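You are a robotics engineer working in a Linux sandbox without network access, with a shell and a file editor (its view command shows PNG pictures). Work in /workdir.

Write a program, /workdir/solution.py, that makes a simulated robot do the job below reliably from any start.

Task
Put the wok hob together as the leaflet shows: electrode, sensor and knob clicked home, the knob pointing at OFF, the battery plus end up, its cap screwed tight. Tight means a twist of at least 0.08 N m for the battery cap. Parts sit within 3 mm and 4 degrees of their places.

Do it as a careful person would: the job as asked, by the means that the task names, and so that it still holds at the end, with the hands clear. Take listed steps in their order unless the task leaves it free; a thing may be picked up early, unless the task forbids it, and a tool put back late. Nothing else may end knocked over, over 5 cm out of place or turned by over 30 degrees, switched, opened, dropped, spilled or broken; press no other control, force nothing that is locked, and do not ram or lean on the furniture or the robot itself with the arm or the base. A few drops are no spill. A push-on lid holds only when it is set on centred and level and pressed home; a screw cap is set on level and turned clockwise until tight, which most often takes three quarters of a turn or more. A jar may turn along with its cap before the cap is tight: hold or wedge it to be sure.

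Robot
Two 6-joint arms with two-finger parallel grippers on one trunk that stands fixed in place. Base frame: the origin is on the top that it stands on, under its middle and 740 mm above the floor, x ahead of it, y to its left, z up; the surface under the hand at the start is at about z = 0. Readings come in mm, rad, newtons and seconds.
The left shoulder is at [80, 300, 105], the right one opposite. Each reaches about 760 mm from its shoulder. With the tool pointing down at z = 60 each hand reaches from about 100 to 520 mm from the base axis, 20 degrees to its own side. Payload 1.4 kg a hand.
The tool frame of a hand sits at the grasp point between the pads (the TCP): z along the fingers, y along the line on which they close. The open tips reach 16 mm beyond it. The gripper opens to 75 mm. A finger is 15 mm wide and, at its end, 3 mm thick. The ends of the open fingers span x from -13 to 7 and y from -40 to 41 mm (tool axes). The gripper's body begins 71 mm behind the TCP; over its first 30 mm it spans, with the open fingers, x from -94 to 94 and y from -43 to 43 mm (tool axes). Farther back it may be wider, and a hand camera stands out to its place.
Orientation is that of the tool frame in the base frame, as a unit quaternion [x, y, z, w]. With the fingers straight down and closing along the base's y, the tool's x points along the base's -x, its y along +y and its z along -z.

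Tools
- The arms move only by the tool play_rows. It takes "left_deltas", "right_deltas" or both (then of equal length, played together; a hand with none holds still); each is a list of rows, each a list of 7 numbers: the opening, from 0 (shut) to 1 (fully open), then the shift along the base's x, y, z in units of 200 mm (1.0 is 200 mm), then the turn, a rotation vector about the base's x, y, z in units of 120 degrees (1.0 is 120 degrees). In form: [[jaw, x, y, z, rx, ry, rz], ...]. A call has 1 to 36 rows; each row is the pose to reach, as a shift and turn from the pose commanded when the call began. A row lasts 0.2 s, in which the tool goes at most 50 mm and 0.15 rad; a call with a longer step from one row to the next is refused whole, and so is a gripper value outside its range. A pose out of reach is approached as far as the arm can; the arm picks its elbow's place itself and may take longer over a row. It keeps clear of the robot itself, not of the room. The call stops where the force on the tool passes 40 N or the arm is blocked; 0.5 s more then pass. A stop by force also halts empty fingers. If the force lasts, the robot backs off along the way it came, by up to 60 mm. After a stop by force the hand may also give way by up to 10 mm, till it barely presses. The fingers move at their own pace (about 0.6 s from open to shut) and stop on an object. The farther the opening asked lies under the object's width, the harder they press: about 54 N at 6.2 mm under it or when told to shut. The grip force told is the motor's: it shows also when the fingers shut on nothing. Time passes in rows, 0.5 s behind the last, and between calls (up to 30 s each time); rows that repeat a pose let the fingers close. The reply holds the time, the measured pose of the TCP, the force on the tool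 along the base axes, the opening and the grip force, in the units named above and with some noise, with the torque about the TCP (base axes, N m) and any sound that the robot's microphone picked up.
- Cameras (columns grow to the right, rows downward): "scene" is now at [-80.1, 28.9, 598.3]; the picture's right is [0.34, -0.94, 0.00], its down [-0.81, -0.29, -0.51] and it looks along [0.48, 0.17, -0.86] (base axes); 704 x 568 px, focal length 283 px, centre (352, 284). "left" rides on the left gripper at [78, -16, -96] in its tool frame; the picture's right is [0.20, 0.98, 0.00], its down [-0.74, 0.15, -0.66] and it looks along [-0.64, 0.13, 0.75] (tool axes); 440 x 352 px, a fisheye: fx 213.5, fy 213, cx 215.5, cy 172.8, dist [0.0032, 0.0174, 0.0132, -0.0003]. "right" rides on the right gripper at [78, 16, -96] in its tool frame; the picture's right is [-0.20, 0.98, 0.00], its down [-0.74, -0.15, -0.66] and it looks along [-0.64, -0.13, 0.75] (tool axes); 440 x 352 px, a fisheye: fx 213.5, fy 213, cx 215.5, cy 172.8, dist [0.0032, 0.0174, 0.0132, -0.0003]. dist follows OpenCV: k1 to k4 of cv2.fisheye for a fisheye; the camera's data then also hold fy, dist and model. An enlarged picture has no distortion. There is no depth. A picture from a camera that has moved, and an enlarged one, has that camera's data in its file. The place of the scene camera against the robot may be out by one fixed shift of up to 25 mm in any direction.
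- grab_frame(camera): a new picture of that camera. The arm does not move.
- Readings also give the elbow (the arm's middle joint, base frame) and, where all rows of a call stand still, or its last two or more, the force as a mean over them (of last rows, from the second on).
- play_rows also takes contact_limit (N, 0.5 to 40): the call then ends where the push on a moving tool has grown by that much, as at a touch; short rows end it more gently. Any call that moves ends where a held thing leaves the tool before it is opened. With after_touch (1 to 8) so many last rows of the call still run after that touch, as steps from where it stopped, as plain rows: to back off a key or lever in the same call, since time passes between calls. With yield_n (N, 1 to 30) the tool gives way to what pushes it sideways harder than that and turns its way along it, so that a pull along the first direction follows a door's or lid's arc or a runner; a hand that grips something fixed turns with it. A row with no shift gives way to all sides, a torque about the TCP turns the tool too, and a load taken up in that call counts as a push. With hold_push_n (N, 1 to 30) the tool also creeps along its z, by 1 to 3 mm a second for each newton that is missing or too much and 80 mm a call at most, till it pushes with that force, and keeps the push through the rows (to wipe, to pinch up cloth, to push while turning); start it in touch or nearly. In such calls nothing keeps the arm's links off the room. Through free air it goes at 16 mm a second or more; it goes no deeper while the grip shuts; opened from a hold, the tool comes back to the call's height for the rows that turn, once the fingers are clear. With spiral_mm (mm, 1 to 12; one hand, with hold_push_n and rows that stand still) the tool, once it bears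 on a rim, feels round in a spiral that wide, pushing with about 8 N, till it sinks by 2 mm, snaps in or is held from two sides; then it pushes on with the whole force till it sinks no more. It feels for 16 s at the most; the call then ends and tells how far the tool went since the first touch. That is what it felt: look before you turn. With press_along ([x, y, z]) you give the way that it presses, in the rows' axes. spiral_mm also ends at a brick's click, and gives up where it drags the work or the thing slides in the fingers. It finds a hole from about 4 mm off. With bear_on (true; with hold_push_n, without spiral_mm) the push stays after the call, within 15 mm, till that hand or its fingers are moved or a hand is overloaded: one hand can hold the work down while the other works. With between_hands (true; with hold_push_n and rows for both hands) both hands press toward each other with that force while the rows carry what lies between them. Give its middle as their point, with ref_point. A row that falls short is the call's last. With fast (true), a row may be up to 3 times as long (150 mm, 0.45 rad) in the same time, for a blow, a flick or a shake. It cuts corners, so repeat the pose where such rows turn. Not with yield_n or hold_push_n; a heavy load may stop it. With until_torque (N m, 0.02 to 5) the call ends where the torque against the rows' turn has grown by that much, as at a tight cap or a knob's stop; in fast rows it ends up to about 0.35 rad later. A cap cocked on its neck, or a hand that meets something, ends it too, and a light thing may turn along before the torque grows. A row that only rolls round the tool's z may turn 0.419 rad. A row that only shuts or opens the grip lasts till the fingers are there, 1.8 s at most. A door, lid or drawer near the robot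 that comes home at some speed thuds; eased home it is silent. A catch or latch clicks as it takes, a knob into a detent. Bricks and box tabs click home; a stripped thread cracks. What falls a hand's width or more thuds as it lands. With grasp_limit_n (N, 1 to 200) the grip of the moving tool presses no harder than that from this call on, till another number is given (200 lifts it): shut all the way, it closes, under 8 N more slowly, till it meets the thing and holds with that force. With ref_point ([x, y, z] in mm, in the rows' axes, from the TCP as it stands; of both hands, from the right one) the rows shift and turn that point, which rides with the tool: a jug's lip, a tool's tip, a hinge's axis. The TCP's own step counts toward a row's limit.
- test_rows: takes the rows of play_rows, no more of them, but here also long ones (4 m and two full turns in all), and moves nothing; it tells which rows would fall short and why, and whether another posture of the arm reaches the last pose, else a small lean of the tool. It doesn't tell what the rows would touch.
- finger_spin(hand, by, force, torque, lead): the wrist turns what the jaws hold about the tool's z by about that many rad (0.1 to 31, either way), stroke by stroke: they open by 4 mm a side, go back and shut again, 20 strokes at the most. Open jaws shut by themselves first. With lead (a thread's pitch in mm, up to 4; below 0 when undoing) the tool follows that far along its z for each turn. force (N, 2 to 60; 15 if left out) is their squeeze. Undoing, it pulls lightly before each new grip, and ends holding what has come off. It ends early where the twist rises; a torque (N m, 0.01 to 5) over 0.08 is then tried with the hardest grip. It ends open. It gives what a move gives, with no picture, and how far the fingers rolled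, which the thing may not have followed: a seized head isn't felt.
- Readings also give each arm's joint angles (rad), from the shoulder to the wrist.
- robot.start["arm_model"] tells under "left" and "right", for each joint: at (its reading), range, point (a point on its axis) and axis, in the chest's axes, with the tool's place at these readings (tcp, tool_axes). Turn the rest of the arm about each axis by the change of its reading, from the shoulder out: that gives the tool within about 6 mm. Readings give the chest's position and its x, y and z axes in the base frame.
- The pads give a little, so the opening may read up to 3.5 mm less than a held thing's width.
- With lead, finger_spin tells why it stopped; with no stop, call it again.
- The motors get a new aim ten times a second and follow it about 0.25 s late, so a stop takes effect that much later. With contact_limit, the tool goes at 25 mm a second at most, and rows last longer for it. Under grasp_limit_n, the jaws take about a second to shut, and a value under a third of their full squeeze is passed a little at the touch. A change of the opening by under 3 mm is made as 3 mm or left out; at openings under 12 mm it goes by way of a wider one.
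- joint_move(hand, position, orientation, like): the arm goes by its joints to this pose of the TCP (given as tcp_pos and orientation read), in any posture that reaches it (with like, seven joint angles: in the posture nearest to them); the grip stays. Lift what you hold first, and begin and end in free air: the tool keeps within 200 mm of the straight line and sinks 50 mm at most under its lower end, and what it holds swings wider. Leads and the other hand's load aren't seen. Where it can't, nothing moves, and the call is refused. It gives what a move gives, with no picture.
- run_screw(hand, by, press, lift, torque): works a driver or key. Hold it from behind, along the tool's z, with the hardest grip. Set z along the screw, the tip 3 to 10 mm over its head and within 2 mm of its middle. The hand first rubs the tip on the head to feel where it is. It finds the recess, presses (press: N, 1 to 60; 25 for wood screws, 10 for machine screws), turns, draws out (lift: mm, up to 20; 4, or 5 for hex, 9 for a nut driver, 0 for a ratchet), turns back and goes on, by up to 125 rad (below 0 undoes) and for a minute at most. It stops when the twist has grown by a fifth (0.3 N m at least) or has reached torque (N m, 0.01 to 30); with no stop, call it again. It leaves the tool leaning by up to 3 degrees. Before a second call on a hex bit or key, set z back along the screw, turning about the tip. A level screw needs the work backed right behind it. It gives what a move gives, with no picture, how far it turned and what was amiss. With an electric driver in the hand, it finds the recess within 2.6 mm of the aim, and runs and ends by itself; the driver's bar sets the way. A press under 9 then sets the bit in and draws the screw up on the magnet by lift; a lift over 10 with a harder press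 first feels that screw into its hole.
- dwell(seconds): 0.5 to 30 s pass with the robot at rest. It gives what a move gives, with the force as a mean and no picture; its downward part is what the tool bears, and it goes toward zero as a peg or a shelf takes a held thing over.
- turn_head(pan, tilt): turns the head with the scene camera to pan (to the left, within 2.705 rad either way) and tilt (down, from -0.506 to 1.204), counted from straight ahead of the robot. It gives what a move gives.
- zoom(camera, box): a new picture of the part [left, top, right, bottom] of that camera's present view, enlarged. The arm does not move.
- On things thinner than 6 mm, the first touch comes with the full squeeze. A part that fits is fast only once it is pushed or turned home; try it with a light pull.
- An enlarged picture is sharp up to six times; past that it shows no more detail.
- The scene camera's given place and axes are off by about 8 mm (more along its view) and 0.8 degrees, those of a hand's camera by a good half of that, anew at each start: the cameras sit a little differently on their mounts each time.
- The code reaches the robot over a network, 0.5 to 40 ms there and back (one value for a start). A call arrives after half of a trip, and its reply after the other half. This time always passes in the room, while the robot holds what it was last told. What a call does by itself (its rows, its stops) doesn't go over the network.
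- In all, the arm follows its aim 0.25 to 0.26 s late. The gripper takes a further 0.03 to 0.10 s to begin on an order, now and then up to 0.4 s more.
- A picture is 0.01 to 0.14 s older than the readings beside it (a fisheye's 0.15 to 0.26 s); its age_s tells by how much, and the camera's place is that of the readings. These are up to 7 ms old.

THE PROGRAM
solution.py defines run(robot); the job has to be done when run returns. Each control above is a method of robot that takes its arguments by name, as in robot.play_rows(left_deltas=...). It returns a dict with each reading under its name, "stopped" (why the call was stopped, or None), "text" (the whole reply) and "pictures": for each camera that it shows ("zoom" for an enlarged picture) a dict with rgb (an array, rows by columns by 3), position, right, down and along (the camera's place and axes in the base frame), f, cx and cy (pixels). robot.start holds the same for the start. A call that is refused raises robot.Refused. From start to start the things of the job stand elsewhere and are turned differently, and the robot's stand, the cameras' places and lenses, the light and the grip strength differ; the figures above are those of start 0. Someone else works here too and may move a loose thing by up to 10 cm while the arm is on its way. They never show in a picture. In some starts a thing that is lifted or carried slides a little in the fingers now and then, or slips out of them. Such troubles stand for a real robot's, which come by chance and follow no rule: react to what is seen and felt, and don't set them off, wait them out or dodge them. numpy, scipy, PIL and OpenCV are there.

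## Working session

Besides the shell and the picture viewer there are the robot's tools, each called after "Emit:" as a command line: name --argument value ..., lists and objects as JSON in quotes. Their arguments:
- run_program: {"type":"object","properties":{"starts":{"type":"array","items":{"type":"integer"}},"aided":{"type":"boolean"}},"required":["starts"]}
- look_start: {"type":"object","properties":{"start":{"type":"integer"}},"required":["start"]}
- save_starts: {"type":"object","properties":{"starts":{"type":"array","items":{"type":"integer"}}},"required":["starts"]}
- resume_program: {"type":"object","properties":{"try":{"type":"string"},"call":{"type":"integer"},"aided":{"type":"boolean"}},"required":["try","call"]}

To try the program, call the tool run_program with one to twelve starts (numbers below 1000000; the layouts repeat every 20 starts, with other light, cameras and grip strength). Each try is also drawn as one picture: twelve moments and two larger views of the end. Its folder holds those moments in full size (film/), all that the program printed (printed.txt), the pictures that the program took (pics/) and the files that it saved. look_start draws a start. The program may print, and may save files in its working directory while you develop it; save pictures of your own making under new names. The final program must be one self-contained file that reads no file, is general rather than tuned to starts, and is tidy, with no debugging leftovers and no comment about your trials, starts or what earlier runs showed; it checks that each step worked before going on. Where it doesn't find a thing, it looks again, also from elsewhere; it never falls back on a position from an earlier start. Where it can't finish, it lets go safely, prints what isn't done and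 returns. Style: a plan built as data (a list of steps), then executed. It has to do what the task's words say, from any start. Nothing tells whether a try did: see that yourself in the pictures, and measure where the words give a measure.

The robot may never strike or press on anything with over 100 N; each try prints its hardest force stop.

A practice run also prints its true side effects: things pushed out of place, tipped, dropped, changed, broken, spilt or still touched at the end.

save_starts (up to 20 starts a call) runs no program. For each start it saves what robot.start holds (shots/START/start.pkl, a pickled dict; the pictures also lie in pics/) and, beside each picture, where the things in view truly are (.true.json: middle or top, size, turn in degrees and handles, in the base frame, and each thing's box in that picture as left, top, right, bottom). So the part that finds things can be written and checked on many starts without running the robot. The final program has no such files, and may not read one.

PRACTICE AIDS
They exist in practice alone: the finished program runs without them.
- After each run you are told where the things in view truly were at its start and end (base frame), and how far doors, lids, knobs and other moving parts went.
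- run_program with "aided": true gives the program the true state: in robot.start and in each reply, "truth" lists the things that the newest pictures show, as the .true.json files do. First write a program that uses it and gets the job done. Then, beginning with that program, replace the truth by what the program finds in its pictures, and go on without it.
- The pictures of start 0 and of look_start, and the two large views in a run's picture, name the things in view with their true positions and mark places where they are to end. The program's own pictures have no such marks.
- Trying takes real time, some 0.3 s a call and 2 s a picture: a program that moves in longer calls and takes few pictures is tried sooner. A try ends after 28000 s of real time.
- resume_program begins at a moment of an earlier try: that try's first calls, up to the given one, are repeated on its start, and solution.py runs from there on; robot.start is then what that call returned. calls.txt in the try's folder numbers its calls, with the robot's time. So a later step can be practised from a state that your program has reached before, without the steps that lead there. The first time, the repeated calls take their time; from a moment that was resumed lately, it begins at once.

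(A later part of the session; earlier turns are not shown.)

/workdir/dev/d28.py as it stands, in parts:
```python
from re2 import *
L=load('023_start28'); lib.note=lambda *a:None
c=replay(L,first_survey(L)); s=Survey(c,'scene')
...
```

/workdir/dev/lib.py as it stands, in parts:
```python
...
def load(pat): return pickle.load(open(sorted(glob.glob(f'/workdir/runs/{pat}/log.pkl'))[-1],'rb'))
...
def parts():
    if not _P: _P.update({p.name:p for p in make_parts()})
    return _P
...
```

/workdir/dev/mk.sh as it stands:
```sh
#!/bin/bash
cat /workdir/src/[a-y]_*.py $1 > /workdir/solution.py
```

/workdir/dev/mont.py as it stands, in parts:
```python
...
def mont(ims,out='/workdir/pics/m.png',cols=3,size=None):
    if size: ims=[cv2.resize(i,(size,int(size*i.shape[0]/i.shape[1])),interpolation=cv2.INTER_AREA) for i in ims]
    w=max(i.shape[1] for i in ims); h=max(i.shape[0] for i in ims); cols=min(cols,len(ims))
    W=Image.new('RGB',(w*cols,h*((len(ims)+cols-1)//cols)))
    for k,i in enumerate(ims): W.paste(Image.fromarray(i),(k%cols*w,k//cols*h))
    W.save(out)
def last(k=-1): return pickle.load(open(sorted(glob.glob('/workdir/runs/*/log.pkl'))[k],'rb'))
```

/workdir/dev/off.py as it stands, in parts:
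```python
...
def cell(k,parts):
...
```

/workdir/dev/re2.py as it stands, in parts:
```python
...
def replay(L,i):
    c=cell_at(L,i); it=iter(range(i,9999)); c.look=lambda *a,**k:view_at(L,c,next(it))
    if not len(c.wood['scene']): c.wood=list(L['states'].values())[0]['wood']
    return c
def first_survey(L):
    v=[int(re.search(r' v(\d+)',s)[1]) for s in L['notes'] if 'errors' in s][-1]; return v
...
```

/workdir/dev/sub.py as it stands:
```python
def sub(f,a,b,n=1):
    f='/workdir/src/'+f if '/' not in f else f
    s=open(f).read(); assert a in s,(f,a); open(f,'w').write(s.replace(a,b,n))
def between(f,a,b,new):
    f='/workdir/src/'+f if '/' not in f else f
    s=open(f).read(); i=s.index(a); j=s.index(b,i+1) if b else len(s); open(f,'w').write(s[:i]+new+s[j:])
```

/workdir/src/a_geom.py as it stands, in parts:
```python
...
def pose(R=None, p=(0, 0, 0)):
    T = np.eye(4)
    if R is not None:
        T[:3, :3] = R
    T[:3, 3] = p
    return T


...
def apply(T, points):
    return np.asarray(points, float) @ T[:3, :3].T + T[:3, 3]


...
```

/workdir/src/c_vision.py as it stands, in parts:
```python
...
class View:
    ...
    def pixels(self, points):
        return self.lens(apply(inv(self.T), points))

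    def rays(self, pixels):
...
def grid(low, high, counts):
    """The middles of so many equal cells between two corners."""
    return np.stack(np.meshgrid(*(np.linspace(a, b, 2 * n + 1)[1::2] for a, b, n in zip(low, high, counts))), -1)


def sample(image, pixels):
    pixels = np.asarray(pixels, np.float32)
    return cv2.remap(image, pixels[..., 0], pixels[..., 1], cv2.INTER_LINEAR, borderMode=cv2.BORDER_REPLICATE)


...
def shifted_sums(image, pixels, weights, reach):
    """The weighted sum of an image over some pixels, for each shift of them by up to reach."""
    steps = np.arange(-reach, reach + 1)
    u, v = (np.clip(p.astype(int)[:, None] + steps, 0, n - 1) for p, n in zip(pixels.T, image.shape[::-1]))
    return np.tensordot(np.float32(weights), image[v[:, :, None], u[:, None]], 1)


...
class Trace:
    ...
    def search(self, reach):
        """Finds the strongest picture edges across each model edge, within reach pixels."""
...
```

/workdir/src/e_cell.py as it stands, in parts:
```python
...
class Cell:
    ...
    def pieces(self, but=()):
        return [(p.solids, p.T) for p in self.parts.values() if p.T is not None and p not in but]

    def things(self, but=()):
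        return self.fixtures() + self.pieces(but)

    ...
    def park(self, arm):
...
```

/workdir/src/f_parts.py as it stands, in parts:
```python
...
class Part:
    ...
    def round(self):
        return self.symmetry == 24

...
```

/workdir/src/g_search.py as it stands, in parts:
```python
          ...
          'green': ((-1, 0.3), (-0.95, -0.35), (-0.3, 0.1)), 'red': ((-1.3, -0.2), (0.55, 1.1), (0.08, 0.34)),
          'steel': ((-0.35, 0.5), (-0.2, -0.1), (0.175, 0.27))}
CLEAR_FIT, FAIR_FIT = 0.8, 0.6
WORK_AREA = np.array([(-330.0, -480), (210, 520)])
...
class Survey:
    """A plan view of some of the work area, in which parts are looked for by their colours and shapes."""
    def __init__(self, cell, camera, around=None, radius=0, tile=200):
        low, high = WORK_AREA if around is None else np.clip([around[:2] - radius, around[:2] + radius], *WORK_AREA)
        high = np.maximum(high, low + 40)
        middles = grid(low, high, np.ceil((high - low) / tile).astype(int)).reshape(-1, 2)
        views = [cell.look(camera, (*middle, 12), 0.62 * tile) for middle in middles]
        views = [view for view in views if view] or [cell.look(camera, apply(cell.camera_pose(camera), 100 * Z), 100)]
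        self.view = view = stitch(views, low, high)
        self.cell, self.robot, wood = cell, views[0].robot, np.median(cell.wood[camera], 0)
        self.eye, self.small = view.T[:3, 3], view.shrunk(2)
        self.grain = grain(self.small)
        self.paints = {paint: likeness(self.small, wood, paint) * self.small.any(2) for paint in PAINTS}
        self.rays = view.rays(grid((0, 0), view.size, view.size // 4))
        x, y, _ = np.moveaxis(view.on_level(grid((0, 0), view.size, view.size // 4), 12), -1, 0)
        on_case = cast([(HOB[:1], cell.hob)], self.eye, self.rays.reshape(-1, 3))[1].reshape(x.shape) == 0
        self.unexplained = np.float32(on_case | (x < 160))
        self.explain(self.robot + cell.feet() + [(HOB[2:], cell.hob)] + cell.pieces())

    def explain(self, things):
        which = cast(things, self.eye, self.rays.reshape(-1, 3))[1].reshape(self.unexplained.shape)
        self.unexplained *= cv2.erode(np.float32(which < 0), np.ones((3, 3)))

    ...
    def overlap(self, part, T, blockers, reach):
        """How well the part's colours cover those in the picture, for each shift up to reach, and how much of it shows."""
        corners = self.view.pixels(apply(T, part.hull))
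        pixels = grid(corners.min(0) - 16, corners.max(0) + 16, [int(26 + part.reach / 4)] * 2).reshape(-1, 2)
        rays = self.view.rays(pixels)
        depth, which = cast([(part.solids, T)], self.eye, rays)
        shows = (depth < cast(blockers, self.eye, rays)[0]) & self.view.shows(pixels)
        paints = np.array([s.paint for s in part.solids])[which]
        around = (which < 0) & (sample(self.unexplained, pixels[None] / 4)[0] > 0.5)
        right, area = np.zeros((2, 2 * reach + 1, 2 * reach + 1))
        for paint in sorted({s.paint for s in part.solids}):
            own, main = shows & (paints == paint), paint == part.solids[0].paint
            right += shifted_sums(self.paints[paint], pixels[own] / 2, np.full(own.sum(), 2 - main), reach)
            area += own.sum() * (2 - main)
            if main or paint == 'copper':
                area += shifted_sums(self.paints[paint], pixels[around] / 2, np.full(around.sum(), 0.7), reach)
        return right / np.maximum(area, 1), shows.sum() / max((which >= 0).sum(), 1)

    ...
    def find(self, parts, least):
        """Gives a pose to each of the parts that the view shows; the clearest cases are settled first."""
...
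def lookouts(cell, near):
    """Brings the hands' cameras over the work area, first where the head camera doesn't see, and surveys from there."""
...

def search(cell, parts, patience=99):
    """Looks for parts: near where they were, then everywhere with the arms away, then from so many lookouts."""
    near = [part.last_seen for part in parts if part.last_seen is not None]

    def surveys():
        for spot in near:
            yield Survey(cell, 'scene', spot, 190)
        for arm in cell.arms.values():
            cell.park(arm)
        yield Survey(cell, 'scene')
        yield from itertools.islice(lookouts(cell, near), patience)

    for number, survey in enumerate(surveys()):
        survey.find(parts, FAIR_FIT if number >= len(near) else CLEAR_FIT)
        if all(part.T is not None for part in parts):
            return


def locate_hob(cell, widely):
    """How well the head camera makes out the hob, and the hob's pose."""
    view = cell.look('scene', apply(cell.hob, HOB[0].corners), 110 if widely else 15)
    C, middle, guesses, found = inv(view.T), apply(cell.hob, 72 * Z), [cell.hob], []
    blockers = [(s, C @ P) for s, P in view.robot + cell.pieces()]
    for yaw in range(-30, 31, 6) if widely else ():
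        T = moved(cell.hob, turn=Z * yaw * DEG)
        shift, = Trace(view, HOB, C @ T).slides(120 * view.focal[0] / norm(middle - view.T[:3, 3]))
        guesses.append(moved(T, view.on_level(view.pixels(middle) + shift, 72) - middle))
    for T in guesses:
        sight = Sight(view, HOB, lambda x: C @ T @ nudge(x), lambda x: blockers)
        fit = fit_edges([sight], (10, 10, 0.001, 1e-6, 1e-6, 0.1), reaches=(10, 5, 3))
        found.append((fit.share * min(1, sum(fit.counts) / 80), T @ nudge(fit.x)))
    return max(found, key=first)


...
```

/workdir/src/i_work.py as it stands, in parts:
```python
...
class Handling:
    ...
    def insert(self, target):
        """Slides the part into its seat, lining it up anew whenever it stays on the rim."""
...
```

```bash
cd /workdir; cat src/i_work.py
```

```text
# ---------------------------------------------------------------- taking a part and putting it in

TIGHT = 0.25    # N m: well over what the cap needs, so that the joints' friction can't pass for it


@dataclass
class Step:
    """One line of the leaflet: a part and its seat."""
    part: str
    place: tuple            # the seat's x and y on the hob
    height: float           # of the part's foot when it is home
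    depth: float            # how far it slides from its first touch till it is home
    rise: float             # how far over its seat it is brought in
    into: str = None        # the loose part, if any, into which it fits closely
    fixing: str = None      # 'click' or 'screw', if it doesn't simply rest there
    drop: float = 0.0       # how much of its way it goes after the fingers have let go

    def place_on(self, hob):
        return hob @ pose(p=(*self.place, self.height))

    def seat(self, cell):
        """Where the part is to be put: at its place, but centred on the part that it fits into."""
        T = self.place_on(cell.hob)
        if self.into and cell.parts[self.into].seated:
            T[:2, 3] += np.clip(cell.parts[self.into].centre[:2] - T[:2, 3], -1.2, 1.2)
        return T

    def stop(self, cell):
        """The seat as the arguments of a Stop."""
        return (moved(self.seat(cell), Z * self.drop), self.rise, 0.5 * (self.fixing == 'click'),
                10 if self.fixing == 'screw' else 95)

    def offset(self, cell, T):
        """How far the part at T is from its place: sideways, upward, in tilt and in turn (mm and degrees)."""
        part, seat = cell.parts[self.part], self.place_on(cell.hob)
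        shift = apply(T, part.middle) - apply(seat, part.middle)
        turn = 0 if part.round else wrap(heading(T[:3, 0]) - heading(seat[:3, 0]), 2 * np.pi / part.symmetry)
        return np.array([norm(shift[:2]), shift[2], norm(swing(T[:3, 2], seat[:3, 2])) / DEG, turn / DEG])

    def is_in(self, cell):
        """Whether the part sticks in its seat, if not yet home."""
        return bool((np.abs(self.offset(cell, cell.parts[self.part].T)) < (2.5, 6, 6, 3)).all())

    def is_done(self, cell):
        """Whether the part is home. A loose one that sits near the edge of what is allowed is worth another try."""
        part = cell.parts[self.part]
        limits = (2.6, 2.2, 5, 3) if self.fixing else (min(1.6 + 0.25 * part.attempts, 2.8), 2 + self.drop / 4, 3, 3)
        return (part.T is not None and (part.fast or not self.fixing)
                and bool((np.abs(self.offset(cell, part.T)) < limits).all()))


class Handling:
    """One carry of a part, from taking hold of it to letting go."""

    def __init__(self, cell, step, carry):
        self.cell, self.step, self.part, self.carry, self.arm = cell, step, cell.parts[step.part], carry, carry.arm
        self.opening = carry.grip.width + carry.grip.spare
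        self.origin = None      # the tool's pose where the part was taken, as long as the hand alone bears the part

    @property
    def felt(self):
        """The held part's pose by the arm's readings."""
        return self.arm.tool @ self.part.in_hand

    def run(self):
        """Does the carry. However it goes, the hand ends open, above the part."""
        self.approach()
        self.cell.link.heard.clear()
        try:
            self.take()
            self.deliver()
        except Trouble:
            self.cell.setbacks += [self.arm.tool, raised(self.arm.tool, -LIFT)]
            self.put_back()
            raise
        finally:
            self.release()

    def deliver(self):
        step, target = self.step, self.carry.target
        if not (step.fixing and step.is_in(self.cell)):
            self.lift()
            target = self.bring()
            if not self.carry.final:
                return self.lower(target)
            self.insert(target)
        if step.fixing:
            getattr(self, step.fixing)(target)

    # ------------------------------------------------------------ taking hold

    def approach(self):
        """Comes down over the part and measures where it is."""
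        cell, arm, part, hold = self.cell, self.arm, self.part, self.carry.hold
        part.T = self.carry.source
        cell.park(cell.other(arm))
        cell.setbacks.append(part.T @ hold)
        cell.travel(arm, arm.joints(raised(part.T @ hold, LIFT)), self.opening)
        lean = 1 if abs(part.T[2, 2]) > 0.999 else 4
        for _ in range(2 if self.carry.grip.spare < 8 else 1):
            cell.tag = 'pre'  # dev
            T = observe(cell, arm, part, [part.T], (1.5, 1.5, 0.2 + 0.3 * lean, lean, lean, 3))
            if T is None or norm(apply(T, part.middle) - part.centre) > 6:
                note('true', _true(part.name), part.centre)  # dev
                part.lose()
                raise Trouble(f'the {part.name} is not where it was')
            if T[:3, 2] @ part.T[:3, 2] < 0:
                part.T = part.tidy(T)
                raise Trouble(f'the {part.name} lies the other way up')
            part.T = T
            note('true', _true(part.name), part.centre)  # dev
            arm.settle(raised(T @ hold, 14), within=(0.7, 2))
        cell.setbacks.pop()

    def take(self):
        arm, part = self.arm, self.part
        if norm(arm.settle(part.T @ self.carry.hold, within=(0.6, 0.8))) > 2.5:
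            raise Trouble(f'the fingers do not get down around the {part.name}')
        arm.grip(0)
        part.in_hand, arm.load = squared(part, inv(arm.tool) @ part.T), part
        note('grip', arm.opening, arm.read('grasp_force'), arm.read('force'))  # dev
        self.check_grip()

    def check_grip(self):
        grip = self.carry.grip
        if grip is not self.part.shoulder and not -min(4.5, grip.width / 2) < self.arm.opening - grip.width < 2.5:
            raise Trouble(f'the {self.part.name} is not between the pads')

    def lift(self):
        self.origin, self.part.fast = self.arm.tool, False
        self.arm.steer(raised(self.origin, LIFT + 4), rest=2)
        self.watch()

    def watch(self, *also):
        """Measures how the part lies in the hand."""
        self.check_grip()
        self.cell.tag = 'held'  # dev
        tool = self.arm.tool @ pose(p=PAD)
        guesses = [tool @ pose(rot(Y * swivel * DEG)) @ inv(tool) @ self.felt for swivel in (0, -10, 10, -22, 22)]
        T = observe(self.cell, self.arm, self.part, guesses, (2, 2, 2, 4, 4, 4), also)
        if T is None:
            raise Trouble(f'the {self.part.name} is not seen in the hand')
        self.part.T = self.facing(T)
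        self.part.in_hand = inv(self.arm.tool) @ self.part.T
        note('true', _true(self.part.name), self.part.centre, np.arccos(T[2, 2]) / DEG)  # dev

    # ------------------------------------------------------------ carrying

    def facing(self, target):
        """The target, for a round part turned as the part is now."""
        if not self.part.round:
            return target
        return pose(rot(swing(self.felt[:3, 2], target[:3, 2])) @ self.felt[:3, :3], target[:3, 3])

    def adapt(self):
        """Plans the carry anew if the part has slid in the fingers; tells whether it did."""
        hold, hand = inv(self.part.in_hand), list(self.cell.arms).index(self.arm.hand)
        slide = gap(self.carry.hold @ pose(p=PAD), hold @ pose(p=PAD))
        amount = max(norm(slide[:3]), norm(slide[3:]) / DEG / 2)
        if amount < 3.5:
            return False
        note('SLID', slide[:3], slide[3:] / DEG)  # dev
        carry = carry_with(self.cell, self.part, [(hand, (hold, self.carry.grip, 0))], self.step.stop(self.cell), True)
        if carry is None and amount > 7:
            raise Trouble(f'the {self.part.name} has slid too far in the fingers')
        self.carry = carry or self.carry
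        return carry is not None

    def bring(self):
        """Carries the part over its target and lines it up there by eye; returns the target as it is lined up."""
        arm, part, looks = self.arm, self.part, 0
        for _ in range(8):
            looks = 0 if self.adapt() else looks
            final, target = self.carry.final, self.carry.target
            rise, hover = (self.step.rise, self.step.depth - self.step.drop + 3) if final else (LIFT, 5)
            if looks == 0:
                self.cell.travel(arm, arm.joints(moved(target, Z * rise) @ self.carry.hold))
                self.check_grip()
                arm.settle(moved(target, Z * max(hover + 6, rise - 14)) @ self.carry.hold, within=(2, 3))
            else:
                target = self.facing(target)
                if looks > 1 and norm(gap(self.felt, target)[:2]) < 0.55:
                    return target
                arm.settle(moved(target, Z * hover), part.in_hand, (0.3, 1.5) if final else (2, 2))
                if looks > 3 or not final:
                    return target
            self.watch(apply(target, part.hull))
            looks += 1
        raise Trouble(f'the {part.name} keeps sliding in the fingers')

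    def lower(self, target, mouth=np.inf):
        """Lets the part sink toward the target till something bears it; tells how far over the target that is."""
        goal = moved(target, Z * gap(target, self.felt)[2])
        while True:
            height = gap(target, self.felt)[2]
            goal = moved(goal, -Z * (1.5 if height > mouth - 3 else 3))
            self.arm.steer(goal @ inv(self.part.in_hand))
            miss = gap(self.felt, goal)
            note('  h', gap(target, goal)[2], gap(target, self.felt)[2], miss[:2], miss[3:] / DEG, self.arm.read('force'))  # dev
            if miss[2] < -5 or height < -6:
                return gap(target, self.felt)[2]
            self.arm.correct(np.clip(miss, -1.5, 1.5) * [0.5, 0.5, 0, 0.25, 0.25, 0.25], goal[:3, 3])

    # ------------------------------------------------------------ seating

    def push(self, target, force):
        """Bears down on the part where it is; tells how far over the target it then is."""
        self.check_grip()
        here = moved(target, Z * (gap(target, self.felt)[2] - 1.5))
        self.arm.steer(here @ inv(self.part.in_hand), -force * Z, rest=2)
        note('  F', force, gap(target, self.felt) * [1, 1, 1, 57, 57, 57], self.arm.read('force'), self.arm.read('ft_torque'))  # dev
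        return gap(target, self.felt)[2]

    def feel_around(self, target, mouth):
        """Bears lightly on the part and wiggles it along a spiral till it sinks; tells how far over the target it is."""
        for i in range(24):
            spot = moved(target, rot(Z * 3.3 * np.sqrt(i)) @ X * 0.45 * np.sqrt(i), Z * (-1) ** i * 4 * DEG)
            if self.arm.slack(self.arm.joints(spot @ inv(self.part.in_hand))) < 0:
                continue
            if self.push(spot, 4) < mouth - 3:
                break
            self.arm.correct(np.clip(gap(self.felt, spot), -1.5, 1.5) * [0.4, 0.4, 0, 0.2, 0.2, 0], spot[:3, 3])
        return self.push(target, 3)

    def insert(self, target):
        """Slides the part into its seat, lining it up anew whenever it stays on the rim."""
        mouth = self.step.depth - self.step.drop
        for _ in range(4):
            height = self.lower(target, mouth)
            if height > mouth - 3:
                height = self.feel_around(target, mouth)
            if height < mouth - 3:
                break
            self.watch(apply(target, self.part.hull))
            height = gap(target, self.felt)[2]
            note('STALL', gap(target, self.felt)[:3])  # dev
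            if height < mouth - 3:
                break
            self.arm.settle(moved(target, Z * (mouth + 3)), self.part.in_hand, (0.3, 1.5))
        else:
            raise Trouble(f'the {self.part.name} does not go into its seat')
        self.origin = None
        for force in (2, 4, 6, 8):
            if height > 1.0:
                height = self.push(target, force)

    def listen(self):
        """Whether the part is fast, going by the last sound: it snaps as it goes home and pops as it comes loose."""
        heard = self.cell.link.heard
        if heard and self.step.fixing == 'click':
            self.part.fast = heard[-1] != 'pop'
        heard.clear()
        return self.part.fast

    def click(self, target):
        """Presses harder and harder till the part snaps in or the pads slide. If it stays silent, a light pull decides."""
        part, firm = self.part, self.carry.grip is self.part.shoulder
        part.fast, part.presses = False, part.presses + 1
        for force in range(9, 37 if firm else 28, 3):
            if self.listen() or self.push(target, force) < (-6 if firm else -3):
                break
        if not self.listen() and part.presses > 1:
            home = self.push(target, 2)
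            part.fast = self.push(target, -4) < home + 2 < 5

    def free_turns(self, tool, target, stride):
        """The poses through which the tool can go on turning about the target's axis, a stride at a time."""
        tools = np.array([target @ pose(rot(Z * stride * i)) @ inv(target) @ tool for i in range(1, 17)])
        q = self.arm.joints(tools)
        free = self.arm.slack(q) > 0.05
        rooms = self.cell.room(self.arm, np.nan_to_num(q), self.arm.hand_points(60, False), opening=60)
        return list(tools[np.cumprod(free & (np.minimum(*rooms) > 3)) > 0])

    def turn(self, target, angle):
        """Turns the cap by up to an angle, stroke by stroke. Tells how far it went if it came tight, else None."""
        arm, part, stride, turned = self.arm, self.part, np.copysign(20 * DEG, angle), 0.0
        level = moved(target, 2 * Z)
        for _ in range(12):
            for tool in self.free_turns(self.facing(level) @ inv(part.in_hand), target, stride):
                twists, turned = [], turned + stride
                while len(twists) < 2 and all(twist > TIGHT for twist in twists):
                    tool[2, 3] = arm.tool[2, 3]
                    arm.steer(moved(tool, turn=Z * stride / 8 * len(twists)), -2.5 * Z, rest=1, stride=25)
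                    twists.append(arm.read('ft_torque')[2])
                note('  turn', turned / DEG, twists, gap(target, self.felt)[:3], arm.read('force'))  # dev
                if min(twists) > TIGHT:
                    return turned
                if abs(turned) >= abs(angle):
                    return None
            arm.steer(arm.tool)
            arm.grip(60)
            upright = pose(rot(swing(arm.tool[:3, 2], -Z)) @ arm.tool[:3, :3], apply(level, 14 * Z)) @ pose(p=-PAD)
            back = [upright] + self.free_turns(upright, target, -stride)
            for tool in back:
                arm.steer(tool, stride=25)
            arm.settle(back[-1], within=(0.8, 1.5))
            arm.grip(0)
            part.in_hand = inv(back[-1]) @ level
            self.check_grip()
        return None

    def screw(self, target):
        """Screws the cap tight; if it jams before it is down, backs it off and begins again."""
        for _ in range(3):
            turned = self.turn(target, -4 * 2 * np.pi)
            if turned is None:
                break
            self.arm.steer(self.arm.tool, rest=1)
            self.part.in_hand = inv(self.arm.tool) @ self.facing(moved(target, Z))
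            self.watch()
            note('SCREWED', turned / DEG, self.step.offset(self.cell, self.part.T))  # dev
            self.part.fast = abs(turned) > 3 * np.pi or self.step.offset(self.cell, self.part.T)[1] < 1.8
            if self.part.fast:
                return
            self.turn(target, 60 * DEG - turned)
        raise Trouble(f'the {self.part.name} does not come tight')

    # ------------------------------------------------------------ letting go

    def put_back(self):
        """Sets a part that the hand still bears down where it came from, or else right below the hand."""
        arm = self.arm
        if self.origin is None:
            return
        arm.grip(0)
        if arm.opening < 1.5:
            return
        with suppress(Trouble):
            arm.settle(raised(arm.tool, 20), within=(4, 4))
        with suppress(Trouble):
            self.cell.travel(arm, arm.joints(raised(self.origin, LIFT)))
            arm.settle(raised(self.origin, 20), within=(2, 1.5))
        with suppress(Trouble):
            self.lower(moved(self.felt, -Z * apply(self.felt, self.part.hull)[:, 2].min()))

    def release(self):
        """Takes the push off the part, opens the fingers, leaves upward and looks where the part has come to rest."""
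        cell, arm, part = self.cell, self.arm, self.part
        with suppress(Trouble):
            if arm.load is not None:
                part.T = self.felt
                arm.steer(arm.tool, -Z * (1 + part.weight))
        tool, arm.load = arm.tool, None
        for move in (lambda: arm.steer(tool), lambda: arm.grip(max(self.opening, arm.opening + 4)),
                     lambda: arm.steer(raised(tool, LIFT / 2)), lambda: arm.settle(raised(tool, LIFT + 4), within=(6, 6))):
            with suppress(Trouble):
                move()
        self.listen()
        cell.tag = 'put'  # dev
        near = norm(apply(self.carry.target, part.middle) - part.centre) < 30
        T = observe(cell, arm, part, [self.carry.target] * int(near) + [part.T], (1.5, 1.5, 1.5, 1.2, 1.2, 3),
                    least=0.4 if near and self.origin is None else LEAST_SHARE)
        if T is None:
            part.lose()
        else:
            part.T = part.tidy(T)
        note('PUT', part.name, T is not None and self.step.offset(cell, T), _true(part.name))  # dev
```

```bash
cd /workdir/dev; cat > cs.py <<'EOF'
# colour term of every part in every first survey
from re2 import *
lib.note=lambda *a:None
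runs=sys.argv[1:] or [os.path.basename(os.path.dirname(p)) for p in sorted(glob.glob('/workdir/runs/02[2-9]*/log.pkl')+glob.glob('/workdir/runs/01[678]*/log.pkl'))]
for run in runs:
    try:
        L=load(run); c=replay(L,first_survey(L)); s=Survey(c,'scene')
    except Exception as e: print(run,'ERR',repr(e)[:60]); continue
    ref=list(L['states'].values())[0]['parts']
    for n,p in c.parts.items(): p.T=ref[n][0]
    if run=='023_start28': c.parts['crown'].T=pose(p=(-202.4,-150.1,0))
    s.explain(c.pieces()); txt=f'{run:12s}'
    for n,p in c.parts.items():
        txt+='    -' if p.T is None else f' {s.overlap(p,p.T,c.things([p])+s.robot,0)[0].item():.2f}'
    print(txt,np.median(c.wood['scene'],0).round(),f'{(s.small.min(2)>0).mean():.2f} clip {(s.small.max(2)>245).mean():.3f} yel {((s.small[...,:2].min(2)>235)&(s.small[...,2]<205)).mean():.4f}',flush=True)
print(list(c.parts))
EOF
timeout 550 python cs.py
```

```text
016_start13  0.90 0.85 0.92 0.87 0.93 0.88 0.92 0.96 0.80 0.90 0.94 0.89 [122. 101.  70.] 1.00 clip 0.000 yel 0.0000
016_start4 ERR IndexError('list index out of range')
016_start6   0.86 0.73 0.90 0.91 0.92 0.88 0.96 0.95 0.79 0.90 0.87 0.87 [164. 132.  96.] 1.00 clip 0.040 yel 0.0005
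016_start7   0.79 0.91 0.81 0.86 0.92 0.90 0.95 0.95 0.81 0.85 0.88 0.80 [123. 100.  74.] 1.00 clip 0.000 yel 0.0000
017_start0   0.88 0.89 0.91 0.89 0.93 0.87 0.93 0.94 0.75 0.86 0.96 0.87 [124.  98.  68.] 1.00 clip 0.000 yel 0.0000
017_start10  0.78 0.76 0.90 0.88 0.94 0.93 0.95 0.95 0.82 0.86 0.92 0.79 [132. 109.  77.] 1.00 clip 0.000 yel 0.0001
017_start11  0.90 0.91 0.92 0.90 0.95 0.87 0.94 0.92 0.78    - 0.96 0.89 [142. 109.  72.] 0.99 clip 0.000 yel 0.0000
017_start12  0.90 0.86 0.92 0.89 0.95 0.91 0.96 0.95 0.72 0.84 0.85 0.88 [101.  88.  63.] 1.00 clip 0.000 yel 0.0000
017_start13  0.88 0.86 0.92 0.87 0.93 0.87 0.91 0.96 0.79 0.88 0.93 0.89 [122. 100.  70.] 1.00 clip 0.000 yel 0.0000
017_start15  0.70 0.86 0.60 0.90 0.95 0.88 0.96 0.95 0.88 0.84 0.86 0.84 [143. 116.  86.] 1.00 clip 0.019 yel 0.0000
017_start2   0.81 0.87 0.90 0.88 0.94 0.88 0.98 0.95 0.83 0.85 0.93 0.87 [148. 115.  78.] 1.00 clip 0.000 yel 0.0000
017_start4   0.90 0.88 0.87 0.90 0.89 0.87 0.90 0.94 0.77 0.86 0.81 0.78 [131.  98.  65.] 1.00 clip 0.008 yel 0.0000
017_start7   0.79 0.91 0.82 0.87 0.92 0.90 0.94 0.95 0.81 0.86 0.89 0.80 [123. 100.  74.] 1.00 clip 0.000 yel 0.0000
018_start0   0.86 0.90 0.91 0.90 0.93 0.85 0.93 0.96 0.74 0.84 0.94 0.87 [124.  97.  68.] 1.00 clip 0.000 yel 0.0000
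018_start1   0.90 0.91 0.92 0.90 0.91 0.88 0.97 0.96 0.78 0.87 0.91 0.85 [145. 118.  85.] 1.00 clip 0.000 yel 0.0000
018_start10  0.77 0.77 0.90 0.88 0.95 0.92 0.94 0.96 0.82 0.75 0.93 0.80 [132. 108.  77.] 1.00 clip 0.000 yel 0.0001
018_start11  0.90 0.91 0.93 0.90 0.95 0.86 0.94 0.92 0.77    - 0.95 0.89 [142. 109.  72.] 0.99 clip 0.000 yel 0.0000
018_start14  0.87 0.94 0.91 0.90 0.92 0.89 0.93 0.96 0.81 0.86 0.92 0.84 [132. 106.  77.] 1.00 clip 0.000 yel 0.0000
018_start15  0.67 0.87 0.54 0.90 0.95 0.88 0.96 0.96 0.88 0.84 0.89 0.84 [143. 116.  86.] 1.00 clip 0.019 yel 0.0000
018_start3   0.81 0.86 0.89 0.89 0.92 0.88 0.91 0.96 0.77 0.76 0.89 0.87 [115.  96.  69.] 1.00 clip 0.000 yel 0.0000
018_start5   0.80 0.72 0.91 0.89 0.95 0.88 0.96 0.97 0.81 0.88 0.95 0.84 [176. 141.  98.] 1.00 clip 0.233 yel 0.0367
018_start8   0.74 0.89 0.90 0.87 0.91 0.86 0.94 0.93 0.80 0.84 0.95 0.84 [137. 108.  74.] 1.00 clip 0.001 yel 0.0000
018_start9   0.83 0.84 0.90 0.88 0.90 0.88 0.94 0.95 0.80 0.83 0.81 0.83 [136. 111.  80.] 1.00 clip 0.000 yel 0.0000
022_start22  0.68 0.84 0.89 0.87 0.92 0.87 0.95 0.96 0.80 0.83 0.94 0.83 [121. 102.  76.] 1.00 clip 0.000 yel 0.0000
022_start24  0.79 0.79 0.93 0.87 0.92 0.89 0.94 0.93 0.79 0.87 0.94 0.88 [116.  96.  67.] 1.00 clip 0.000 yel 0.0000
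022_start26  0.89 0.78 0.92 0.90 0.90 0.90 0.94 0.96 0.81 0.88 0.89 0.83 [140. 109.  75.] 1.00 clip 0.000 yel 0.0000
022_start27  0.79 0.93 0.91 0.87 0.92 0.89 0.96 0.95 0.81 0.88 0.90 0.86 [123.  99.  67.] 1.00 clip 0.000 yel 0.0000
022_start32  0.87 0.73 0.92 0.91 0.96 0.90 0.92 0.95 0.75 0.81 0.80 0.90 [149. 111.  74.] 1.00 clip 0.004 yel 0.0000
022_start33  0.84 0.85 0.92 0.90 0.91 0.85 0.92 0.96 0.83 0.83 0.95 0.82 [156. 129.  91.] 1.00 clip 0.022 yel 0.0027
022_start36  0.90 0.81 0.90 0.90 0.91 0.86 0.94 0.96 0.78 0.87 0.93 0.88 [129. 101.  67.] 1.00 clip 0.000 yel 0.0000
022_start37  0.79 0.83 0.91 0.87 0.90 0.87 0.94 0.97 0.84 0.88 0.92 0.86 [135. 104.  71.] 1.00 clip 0.000 yel 0.0000
022_start38  0.87 0.84 0.91 0.88 0.92 0.89 0.95 0.96 0.83 0.89 0.96 0.90 [126. 102.  75.] 1.00 clip 0.000 yel 0.0000
022_start39  0.81 0.88 0.91 0.92 0.93 0.90 0.96 0.95 0.84 0.75 0.83 0.81 [136. 110.  79.] 1.00 clip 0.001 yel 0.0000
023_start20  0.86 0.87 0.92 0.88 0.93 0.88 0.95 0.95 0.80 0.88 0.95 0.88 [120.  91.  60.] 1.00 clip 0.000 yel 0.0000
023_start21  0.89 0.84 0.91 0.89 0.92 0.87 0.97 0.94 0.77 0.88 0.90 0.89 [166. 133.  92.] 1.00 clip 0.011 yel 0.0069
023_start23  0.86 0.85 0.90 0.92 0.91 0.90 0.90 0.93 0.82 0.71 0.84 0.80 [130. 104.  78.] 1.00 clip 0.000 yel 0.0000
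023_start25  0.72 0.85 0.89 0.88 0.95 0.89 0.97 0.97 0.79 0.84 0.94 0.87 [113.  97.  72.] 1.00 clip 0.000 yel 0.0000
023_start28  0.85 0.82 0.79 0.89 0.91 0.23 0.95 0.94 0.77 0.84 0.90 0.79 [152. 118.  81.] 1.00 clip 0.087 yel 0.0137
023_start29  0.82 0.87 0.56 0.89 0.88 0.85 0.91 0.96 0.80 0.82 0.73 0.77 [136. 112.  80.] 1.00 clip 0.019 yel 0.0008
023_start30  0.73 0.83 0.89 0.86 0.96 0.89 0.91 0.97 0.81 0.88 0.94 0.86 [123. 101.  71.] 1.00 clip 0.000 yel 0.0000
023_start31  0.86 0.86 0.92 0.91 0.94 0.87 0.92 0.91 0.77    - 0.94 0.85 [126. 101.  70.] 1.00 clip 0.000 yel 0.0000
023_start34  0.82 0.95 0.90 0.90 0.93 0.89 0.94 0.96 0.77 0.86 0.94 0.90 [119.  98.  69.] 1.00 clip 0.000 yel 0.0000
023_start35  0.77 0.88 0.84 0.86 0.94 0.86 0.95 0.97 0.81 0.86 0.92 0.89 [134. 108.  75.] 1.00 clip 0.007 yel 0.0000
023_start57  0.87 0.78 0.92 0.87 0.95 0.87 0.94 0.96 0.83 0.88 0.91 0.90 [108.  83.  56.] 1.00 clip 0.000 yel 0.0000
023_start59  0.71 0.85 0.83 0.87 0.89 0.90 0.93 0.97 0.83 0.76 0.80 0.84 [115. 101.  77.] 1.00 clip 0.000 yel 0.0000
['electrode', 'sensor', 'burner head', 'flame ring', 'ring cover', 'crown', 'crown cover', 'collar', 'battery', 'knob', 'battery cap', 'wok stand']
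```

```bash
cd /workdir/dev; cat > cs2.py <<'EOF'
from re2 import *
lib.note=lambda *a:None
ims=[]
for run in sys.argv[1:]:
    L=load(run); c=replay(L,first_survey(L)); s=Survey(c,'scene')
    im=s.small.astype(np.uint8); ims.append(cv2.resize(im,(750,405),interpolation=cv2.INTER_AREA))
    m=(s.small[...,:2].min(2)>235)&(s.small[...,2]<215); print(run,np.percentile(s.small[m],[1,10,50],axis=0).round().tolist() if m.any() else None)
mont(ims,cols=2)
EOF
python cs2.py 018_start5 018_start15 023_start29 023_start28
```

```text
018_start5 [[251.0, 235.0, 184.0], [254.0, 236.0, 189.0], [254.0, 250.0, 204.0]]
018_start15 [[244.0, 235.0, 211.0], [244.0, 235.0, 212.0], [245.0, 236.0, 213.0]]
023_start29 [[244.0, 235.0, 203.0], [245.0, 235.0, 205.0], [247.0, 238.0, 209.0]]
023_start28 [[250.0, 235.0, 132.0], [253.0, 236.0, 195.0], [254.0, 241.0, 202.0]]
```

View /workdir/pics/m.png

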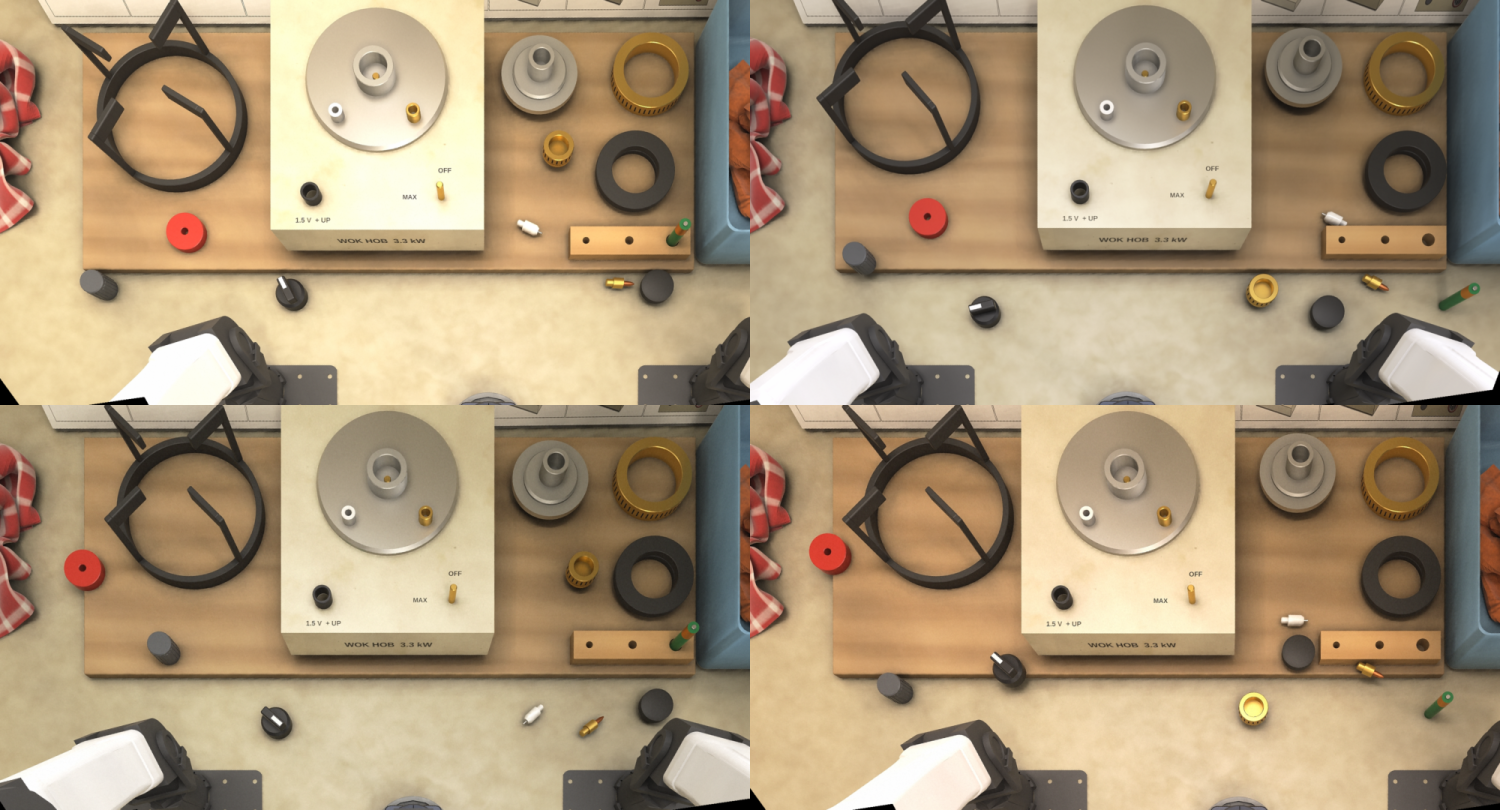

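```bash
cd /workdir/dev; cat > cs3.py <<'EOF'
from re2 import *
lib.note=lambda *a:None
for run in sys.argv[1:]:
    L=load(run); c=replay(L,first_survey(L)); s=Survey(c,'scene'); wood=np.median(c.wood['scene'],0)
    ref=list(L['states'].values())[0]['parts']
    def f(px):
        rgb=sample(s.view.rgb,px[None])[0]; r,g,b=np.log((rgb+8)/(wood+8)).T; return np.percentile(np.c_[g,r-g,b-g-.1*np.minimum(g,0)],[10,50,90],axis=0).T.ravel()
    p=c.parts['burner head']; T=ref['burner head'][0]
    px=s.view.pixels(apply(T,p.points*[.85,.85,1]))
    tab=s.view.pixels(np.insert(grid((-230,-60),(-190,60),(8,8)).reshape(-1,2),2,0,axis=1))
    print(run,f(px),'table',f(tab)[1::3])
EOF
python cs3.py 018_start5 018_start15 023_start29 023_start28 023_start35 023_start59 016_start7 018_start0 022_start24 022_start32 023_start21 023_start57 023_start25
```

```text
018_start5 [-0.19  0.13  0.2  -0.15 -0.14 -0.13  0.18  0.2   0.23] table [ 0.47 -0.14  0.12]
018_start15 [-0.44 -0.04  0.04 -0.15 -0.13 -0.13  0.15  0.16  0.2 ] table [ 0.54 -0.14  0.13]
023_start29 [-0.41  0.04  0.12 -0.14 -0.12 -0.11  0.15  0.16  0.2 ] table [ 0.57 -0.12  0.13]
023_start28 [-0.36  0.06  0.14 -0.14 -0.13 -0.11  0.16  0.18  0.21] table [ 0.55 -0.13  0.14]
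023_start35 [-0.37 -0.01  0.08 -0.14 -0.13 -0.12  0.17  0.19  0.23] table [ 0.54 -0.13  0.12]
023_start59 [-0.36  0.08  0.15 -0.15 -0.14 -0.12  0.16  0.18  0.22] table [ 0.51 -0.11  0.11]
016_start7 [-0.41  0.05  0.14 -0.15 -0.13 -0.11  0.16  0.18  0.23] table [ 0.55 -0.12  0.11]
018_start0 [-0.33  0.12  0.19 -0.16 -0.15 -0.14  0.19  0.2   0.24] table [ 0.46 -0.14  0.12]
022_start24 [-0.24  0.15  0.22 -0.15 -0.14 -0.13  0.2   0.21  0.23] table [ 0.4  -0.1   0.12]
022_start32 [-0.29  0.17  0.24 -0.16 -0.14 -0.13  0.19  0.21  0.24] table [ 0.45 -0.13  0.11]
023_start21 [-0.38  0.15  0.22 -0.17 -0.16 -0.14  0.19  0.21  0.25] table [ 0.41 -0.16  0.13]
023_start57 [-0.25  0.14  0.21 -0.16 -0.15 -0.14  0.18  0.19  0.24] table [ 0.52 -0.13  0.13]
023_start25 [-0.14  0.14  0.2  -0.15 -0.14 -0.13  0.17  0.19  0.22] table [ 0.44 -0.11  0.11]
```

```bash
cd /workdir; cat src/g_look.py; cat dev/sub.py; grep -n "wood" src/*.py | cut -c1-170
```

```text
# ---------------------------------------------------------------- measuring parts

@dataclass
class Finding:
    """Where a part is, how well the pictures bear that out, and the cameras' poses that go with it."""
    T: np.ndarray
    share: float
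    evidence: float
    cameras: dict


def measure(cell, part, views, T, doubt, reach=3.0):
    """Fits a part, about T give or take doubt (mm, degrees), together with the cameras, to the views."""
    cameras = {view.camera: view for view in views}
    names = list(cameras)
    prior = block_diag(np.diag((np.array(doubt) * np.repeat([1, DEG], 3)) ** 2), *map(cell.camera_doubt, names))
    about = pose(p=apply(T, part.middle))
    fixed = cell.things([p for p in cell.parts.values() if p is part or not p.seated])
    loose = cell.pieces([p for p in cell.parts.values() if p is part or p.seated])

    def at(x):
        return about @ nudge(x) @ inv(about) @ T

    def eye(view, x):
        return inv(view.trim) @ view.T @ nudge(x[6 + 6 * names.index(view.camera):])

    def sight(view, solids, where, weight):
        def blockers(x):
            C = inv(eye(view, x))
            return [(s, C @ P) for s, P in fixed + loose + [(part.solids, at(x))] if s is not solids] + [
                (s, inv(view.T) @ P) for s, P in view.robot]

        return Sight(view, solids, lambda x: inv(eye(view, x)) @ where(x), blockers, weight,
                     view.focal[0] / norm(about[:3, 3] - view.T[:3, 3]))

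    sights = [sight(view, part.solids, at, 1.0) for view in views]
    sights += [sight(view, solids, lambda x, P=P: P, 0.5) for view in views for solids, P in fixed]
    start = np.concatenate([np.zeros(6)] + [gap(WORLD, inv(v.T) @ v.trim @ v.T) for v in cameras.values()])
    fit = fit_edges(sights, prior, start, np.geomspace(reach, 0.3, 3 + int(np.log2(reach))))
    borne, count, evidence = (values[:len(views)].sum() for values in (fit.borne, fit.counts, fit.evidence))
    found = Finding(at(fit.x), borne / (count + 8), evidence, {view.camera: eye(view, fit.x) for view in views})
    note('measure', part.name, [v.id for v in views], found.share, fit.borne[:len(views)], fit.counts[:len(views)], 'x', fit.x[:3], fit.x[3:6] / DEG, 'cam', fit.x[6:9])  # dev
    for v in views:  # dev
        if found.share > _LOG['views'][v.id].get('share', -1): _LOG['views'][v.id].update(share=found.share, fitT=found.cameras[v.camera], fit=(part.name, found.T))  # dev
    return found


SURE_SHARE, LEAST_SHARE = 0.75, 0.52


def observe(cell, arm, part, guesses, doubt, also=(), least=LEAST_SHARE):
    """Measures a part with the hand's and the head's camera, beginning with each guess till one fits; None if none does.

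    The pictures take in the points also, and the hob where it is near enough to steer by.
    The arm is told how far its camera turned out to be from where it was read."""
    points = np.vstack([apply(guesses[0], part.hull), *also])
    views = [cell.look(arm.hand, points, 8), cell.look('scene', points, 15)]
    if part.reach < 40 and distance([(HOB, cell.hob)], points, 60).min() < 60:
        views.append(cell.look(arm.hand, points, 200))
    views = [view for view in views if view]

    def starts():
        yield from guesses
        for T, view in itertools.product(guesses, views):
            C, middle = inv(view.T), apply(T, part.middle)
            trace = Trace(view, part.solids, C @ T, [(s, C @ P) for s, P in view.robot + cell.things([part])])
            far = norm(middle - view.T[:3, 3])
            for shift in trace.slides(9 * view.focal[0] / far) if len(trace.at) > 30 else ():
                shift = view.T[:3, 3] + far * view.rays(view.pixels(middle) + shift) - middle
                if norm(shift) > 0.7:
                    yield moved(T, shift)

    best = Finding(None, 0.0, 0.0, {})
    for T in starts() if views else ():
        best = max(best, measure(cell, part, views, T, doubt), key=lambda found: found.share)
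        if best.share > SURE_SHARE:
            break
    if best.share < least:
        return None
    if part.pivot and not part.fast and arm.load is None:
        over = measure(cell, part, views, best.T @ pose(rot(X * np.pi), 2 * part.pivot * Z), (2, 2, 2, 4, 4, 4))
        best = over if over.evidence > best.evidence + 20 else best
    if arm.hand in best.cameras:
        arm.trim = best.cameras[arm.hand] @ inv(cell.camera_pose(arm.hand)) @ arm.trim
    return best.T


def confirmed(cell, part):
    """Whether a close look of the head camera shows the part where it is thought to be."""
    view = cell.look('scene', apply(part.T, part.hull), 15)
    return view is None or measure(cell, part, [view], part.T, (0.7, 0.7, 0.3, 1, 1, 1.5), 2).share > LEAST_SHARE


def sub(f,a,b,n=1):
    f='/workdir/src/'+f if '/' not in f else f
    s=open(f).read(); assert a in s,(f,a); open(f,'w').write(s.replace(a,b,n))
def between(f,a,b,new):
    f='/workdir/src/'+f if '/' not in f else f
    s=open(f).read(); i=s.index(a); j=s.index(b,i+1) if b else len(s); open(f,'w').write(s[:i]+new+s[j:])
src/b_shapes.py:27:BOARD = [box((-154.7, 155), (-400, 400), (0, 11.7), 'wood'), box((-143, -107), (-385, -235), (12, 26), 'wood')]
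src/e_cell.py:107:        self.wood = {name: np.zeros((0, 3)) for name in self.lenses}
src/e_cell.py:224:    def sample_wood(self, views):
src/e_cell.py:230:            self.wood[view.camera] = np.vstack([self.wood[view.camera], colours])
src/e_cell.py:273:        self.sample_wood(views)
src/e_cell.py:318:                self.sample_wood(v for v in views if v)
src/g_search.py:3:# Ranges of lightness, redness and blueness, as logarithms against the colour of the board's wood.
src/g_search.py:12:def likeness(rgb, wood, paint):
src/g_search.py:14:    r, g, b = np.moveaxis(np.log((rgb + 8) / np.float32(wood + 8)), -1, 0)
src/g_search.py:31:        self.cell, self.robot, wood = cell, views[0].robot, np.median(cell.wood[camera], 0)
src/g_search.py:34:        self.paints = {paint: likeness(self.small, wood, paint) * self.small.any(2) for paint in PAINTS}
src/y_dev.py:46:    return dict(arms={n:{k:_pickle.loads(_pickle.dumps(v)) for k,v in vars(a).items() if k in('errors','spread','stand','trim','bias','aim','jaw','told_mo
src/y_dev.py:53:    c.lenses['scene'].T=S['scene']; c.wood=S['wood']
```

```bash
cd /workdir/dev; cp -r ../src ../src_bak6; python - <<'EOF'
from sub import *
sub('g_search.py',"'steel': ((-0.35, 0.5), (-0.2, -0.1), (0.175, 0.27))}\nCLEAR_FIT, FAIR_FIT = 0.8, 0.6",
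"'steel': ((-0.45, 0.3), (-0.2, -0.09), (0.155, 0.27))}\nSHINY = ('brass', 'copper', 'steel', 'white')\nCLEAR_FIT, FAIR_FIT, POOR_FIT = 0.8, 0.6, 0.4")
sub('g_search.py',"        self.rays = view.rays(grid","        self.glare = np.float32(self.small[..., :2].min(2) > 240)\n        self.rays = view.rays(grid")
sub('g_search.py',"            right += shifted_sums(self.paints[paint], pixels[own] / 2,",
"            maybe = np.maximum(self.paints[paint], 0.7 * self.glare) if paint in SHINY else self.paints[paint]\n            right += shifted_sums(maybe, pixels[own] / 2,")
between('g_search.py','def search(cell','def locate_hob','''def search(cell, parts, patience=None):
    """Looks for parts: near where they were, then everywhere with the arms away, then from so many lookouts.

    With no end to its patience, it settles for a poor likeness at last."""
    near = [part.last_seen for part in parts if part.last_seen is not None]

    def surveys():
        for spot in near:
            yield Survey(cell, 'scene', spot, 190), CLEAR_FIT
        for arm in cell.arms.values():
            cell.park(arm)
        whole = Survey(cell, 'scene')
        yield whole, FAIR_FIT
        for close in itertools.islice(lookouts(cell, near), patience):
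            yield close, FAIR_FIT
        if patience is None:
            yield whole, POOR_FIT

    for survey, least in surveys():
        survey.find(parts, least)
        if all(part.T is not None for part in parts):
            return


''')
EOF
grep -n "def shifted_sums" -A12 ../src/c_vision.py
```

```text
91:def shifted_sums(image, pixels, weights, reach):
92-    """The weighted sum of an image over some pixels, for each shift of them by up to reach."""
93-    steps = np.arange(-reach, reach + 1)
94-    u, v = (np.clip(p.astype(int)[:, None] + steps, 0, n - 1) for p, n in zip(pixels.T, image.shape[::-1]))
95-    return np.tensordot(np.float32(weights), image[v[:, :, None], u[:, None]], 1)
96-
97-
98-def peaks(score, apart):
99-    """The pixels at which a map is highest within so many pixels, the highest first."""
100-    v, u = np.nonzero(score == cv2.dilate(score, np.ones((2 * apart + 1, 2 * apart + 1))))
101-    return np.stack([u, v], 1)[np.argsort(-score[v, u])]
102-
103-
```

```bash
cd /workdir/dev; (timeout 560 python re2.py 023_start28 018_start5 018_start15 023_start29 023_start21 022_start33 016_start6 023_start35 > /tmp/a.txt &  timeout 560 python re2.py 023_start59 023_start57 023_start20 022_start22 022_start24 022_start32 022_start39 023_start31 > /tmp/b.txt; wait); cat /tmp/a.txt /tmp/b.txt | cut -c1-230
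```

```text
start28 9s burner  1.16/0.59 ring co 1.12/0.45 crown 0.95/0.43 crown c 1.11/0.66 knob 0.97/0.67 battery 0.98/0.76 wok sta 0.86/0.00
start5 4s burner  1.17/0.41 ring co 1.20/0.50 crown 1.32/0.75 crown c 1.03/0.60 knob 1.10/0.82 battery 1.00/0.80 wok sta 0.92/0.00
start15 15s burner  1.14/0.55 ring co 1.15/0.37 crown 1.14/0.62 crown c 1.01/0.59 knob 1.00/0.66 battery 0.88/0.72 wok sta 0.91/0.00
start29 9s burner  1.17/0.53 ring co 1.15/0.47 crown 1.31/0.74 crown c 1.01/0.60 knob 1.06/0.60 battery 0.81/0.65 wok sta 0.86/0.00
start21 13s burner  1.20/0.41 ring co 1.11/0.52 crown 1.24/0.69 crown c 0.98/0.57 knob 1.04/0.70 battery 1.05/0.79 wok sta 0.92/0.00
start33 11s burner  1.18/0.46 ring co 1.13/0.43 crown 1.20/0.72 crown c 1.09/0.65 knob 1.06/0.68 battery 1.00/0.77 wok sta 0.88/0.00
start6 12s burner  1.17/0.55 ring co 1.11/0.45 crown 1.29/0.70 crown c 1.10/0.64 knob 1.07/0.65 battery 0.27/0.51 wok sta 0.91/0.00
start35 7s burner  1.15/0.54 ring co 1.19/0.46 crown 1.13/0.76 crown c 1.02/0.57 knob 1.03/0.75 battery 0.89/0.71 wok sta 0.91/0.00
start59 13s burner  1.19/0.51 ring co 1.17/0.45 crown 1.31/0.72 crown c 1.01/0.60 knob 0.96/0.63 battery 0.96/0.60 wok sta 0.90/0.00
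start57 11s burner  1.15/0.51 ring co 1.15/0.39 crown 1.26/0.79 crown c 1.09/0.64 knob 1.10/0.77 battery 0.91/0.64 wok sta 0.93/0.00
start20 11s burner  1.18/0.36 ring co 1.12/0.44 crown 1.19/0.59 crown c 1.11/0.66 knob 1.00/0.62 battery 0.93/0.74 wok sta 0.87/0.00
start22 16s burner  1.17/0.44 ring co 1.07/0.42 crown 1.25/0.68 crown c 1.07/0.64 knob 0.97/0.61 battery 0.91/0.74 wok sta 0.91/0.00
start24 13s burner  1.14/0.49 ring co 1.10/0.42 crown 1.22/0.59 crown c 1.04/0.60 knob 1.07/0.58 battery 0.89/0.71 wok sta 0.90/0.00
start32 12s burner  1.18/0.38 ring co 1.21/0.42 crown 1.32/0.75 crown c 1.11/0.65 knob 0.30/0.32 battery 0.91/0.75 wok sta 0.87/0.00
start39 5s burner  1.13/0.55 ring co 1.13/0.43 crown 1.32/0.76 crown c 1.03/0.58 knob 0.93/0.45 battery 1.01/0.68 wok sta 0.86/0.00
start31 11s burner  1.16/0.38 ring co 1.23/0.41 crown 1.28/0.73 crown c 1.09/0.62 knob:None battery 0.95/0.69 wok sta 0.92/0.00
```

```bash
cd /workdir/dev; ./mk.sh; df -h /workdir | tail -1
```

```text
/dev/vda        252G   16G   66G  19% /
```

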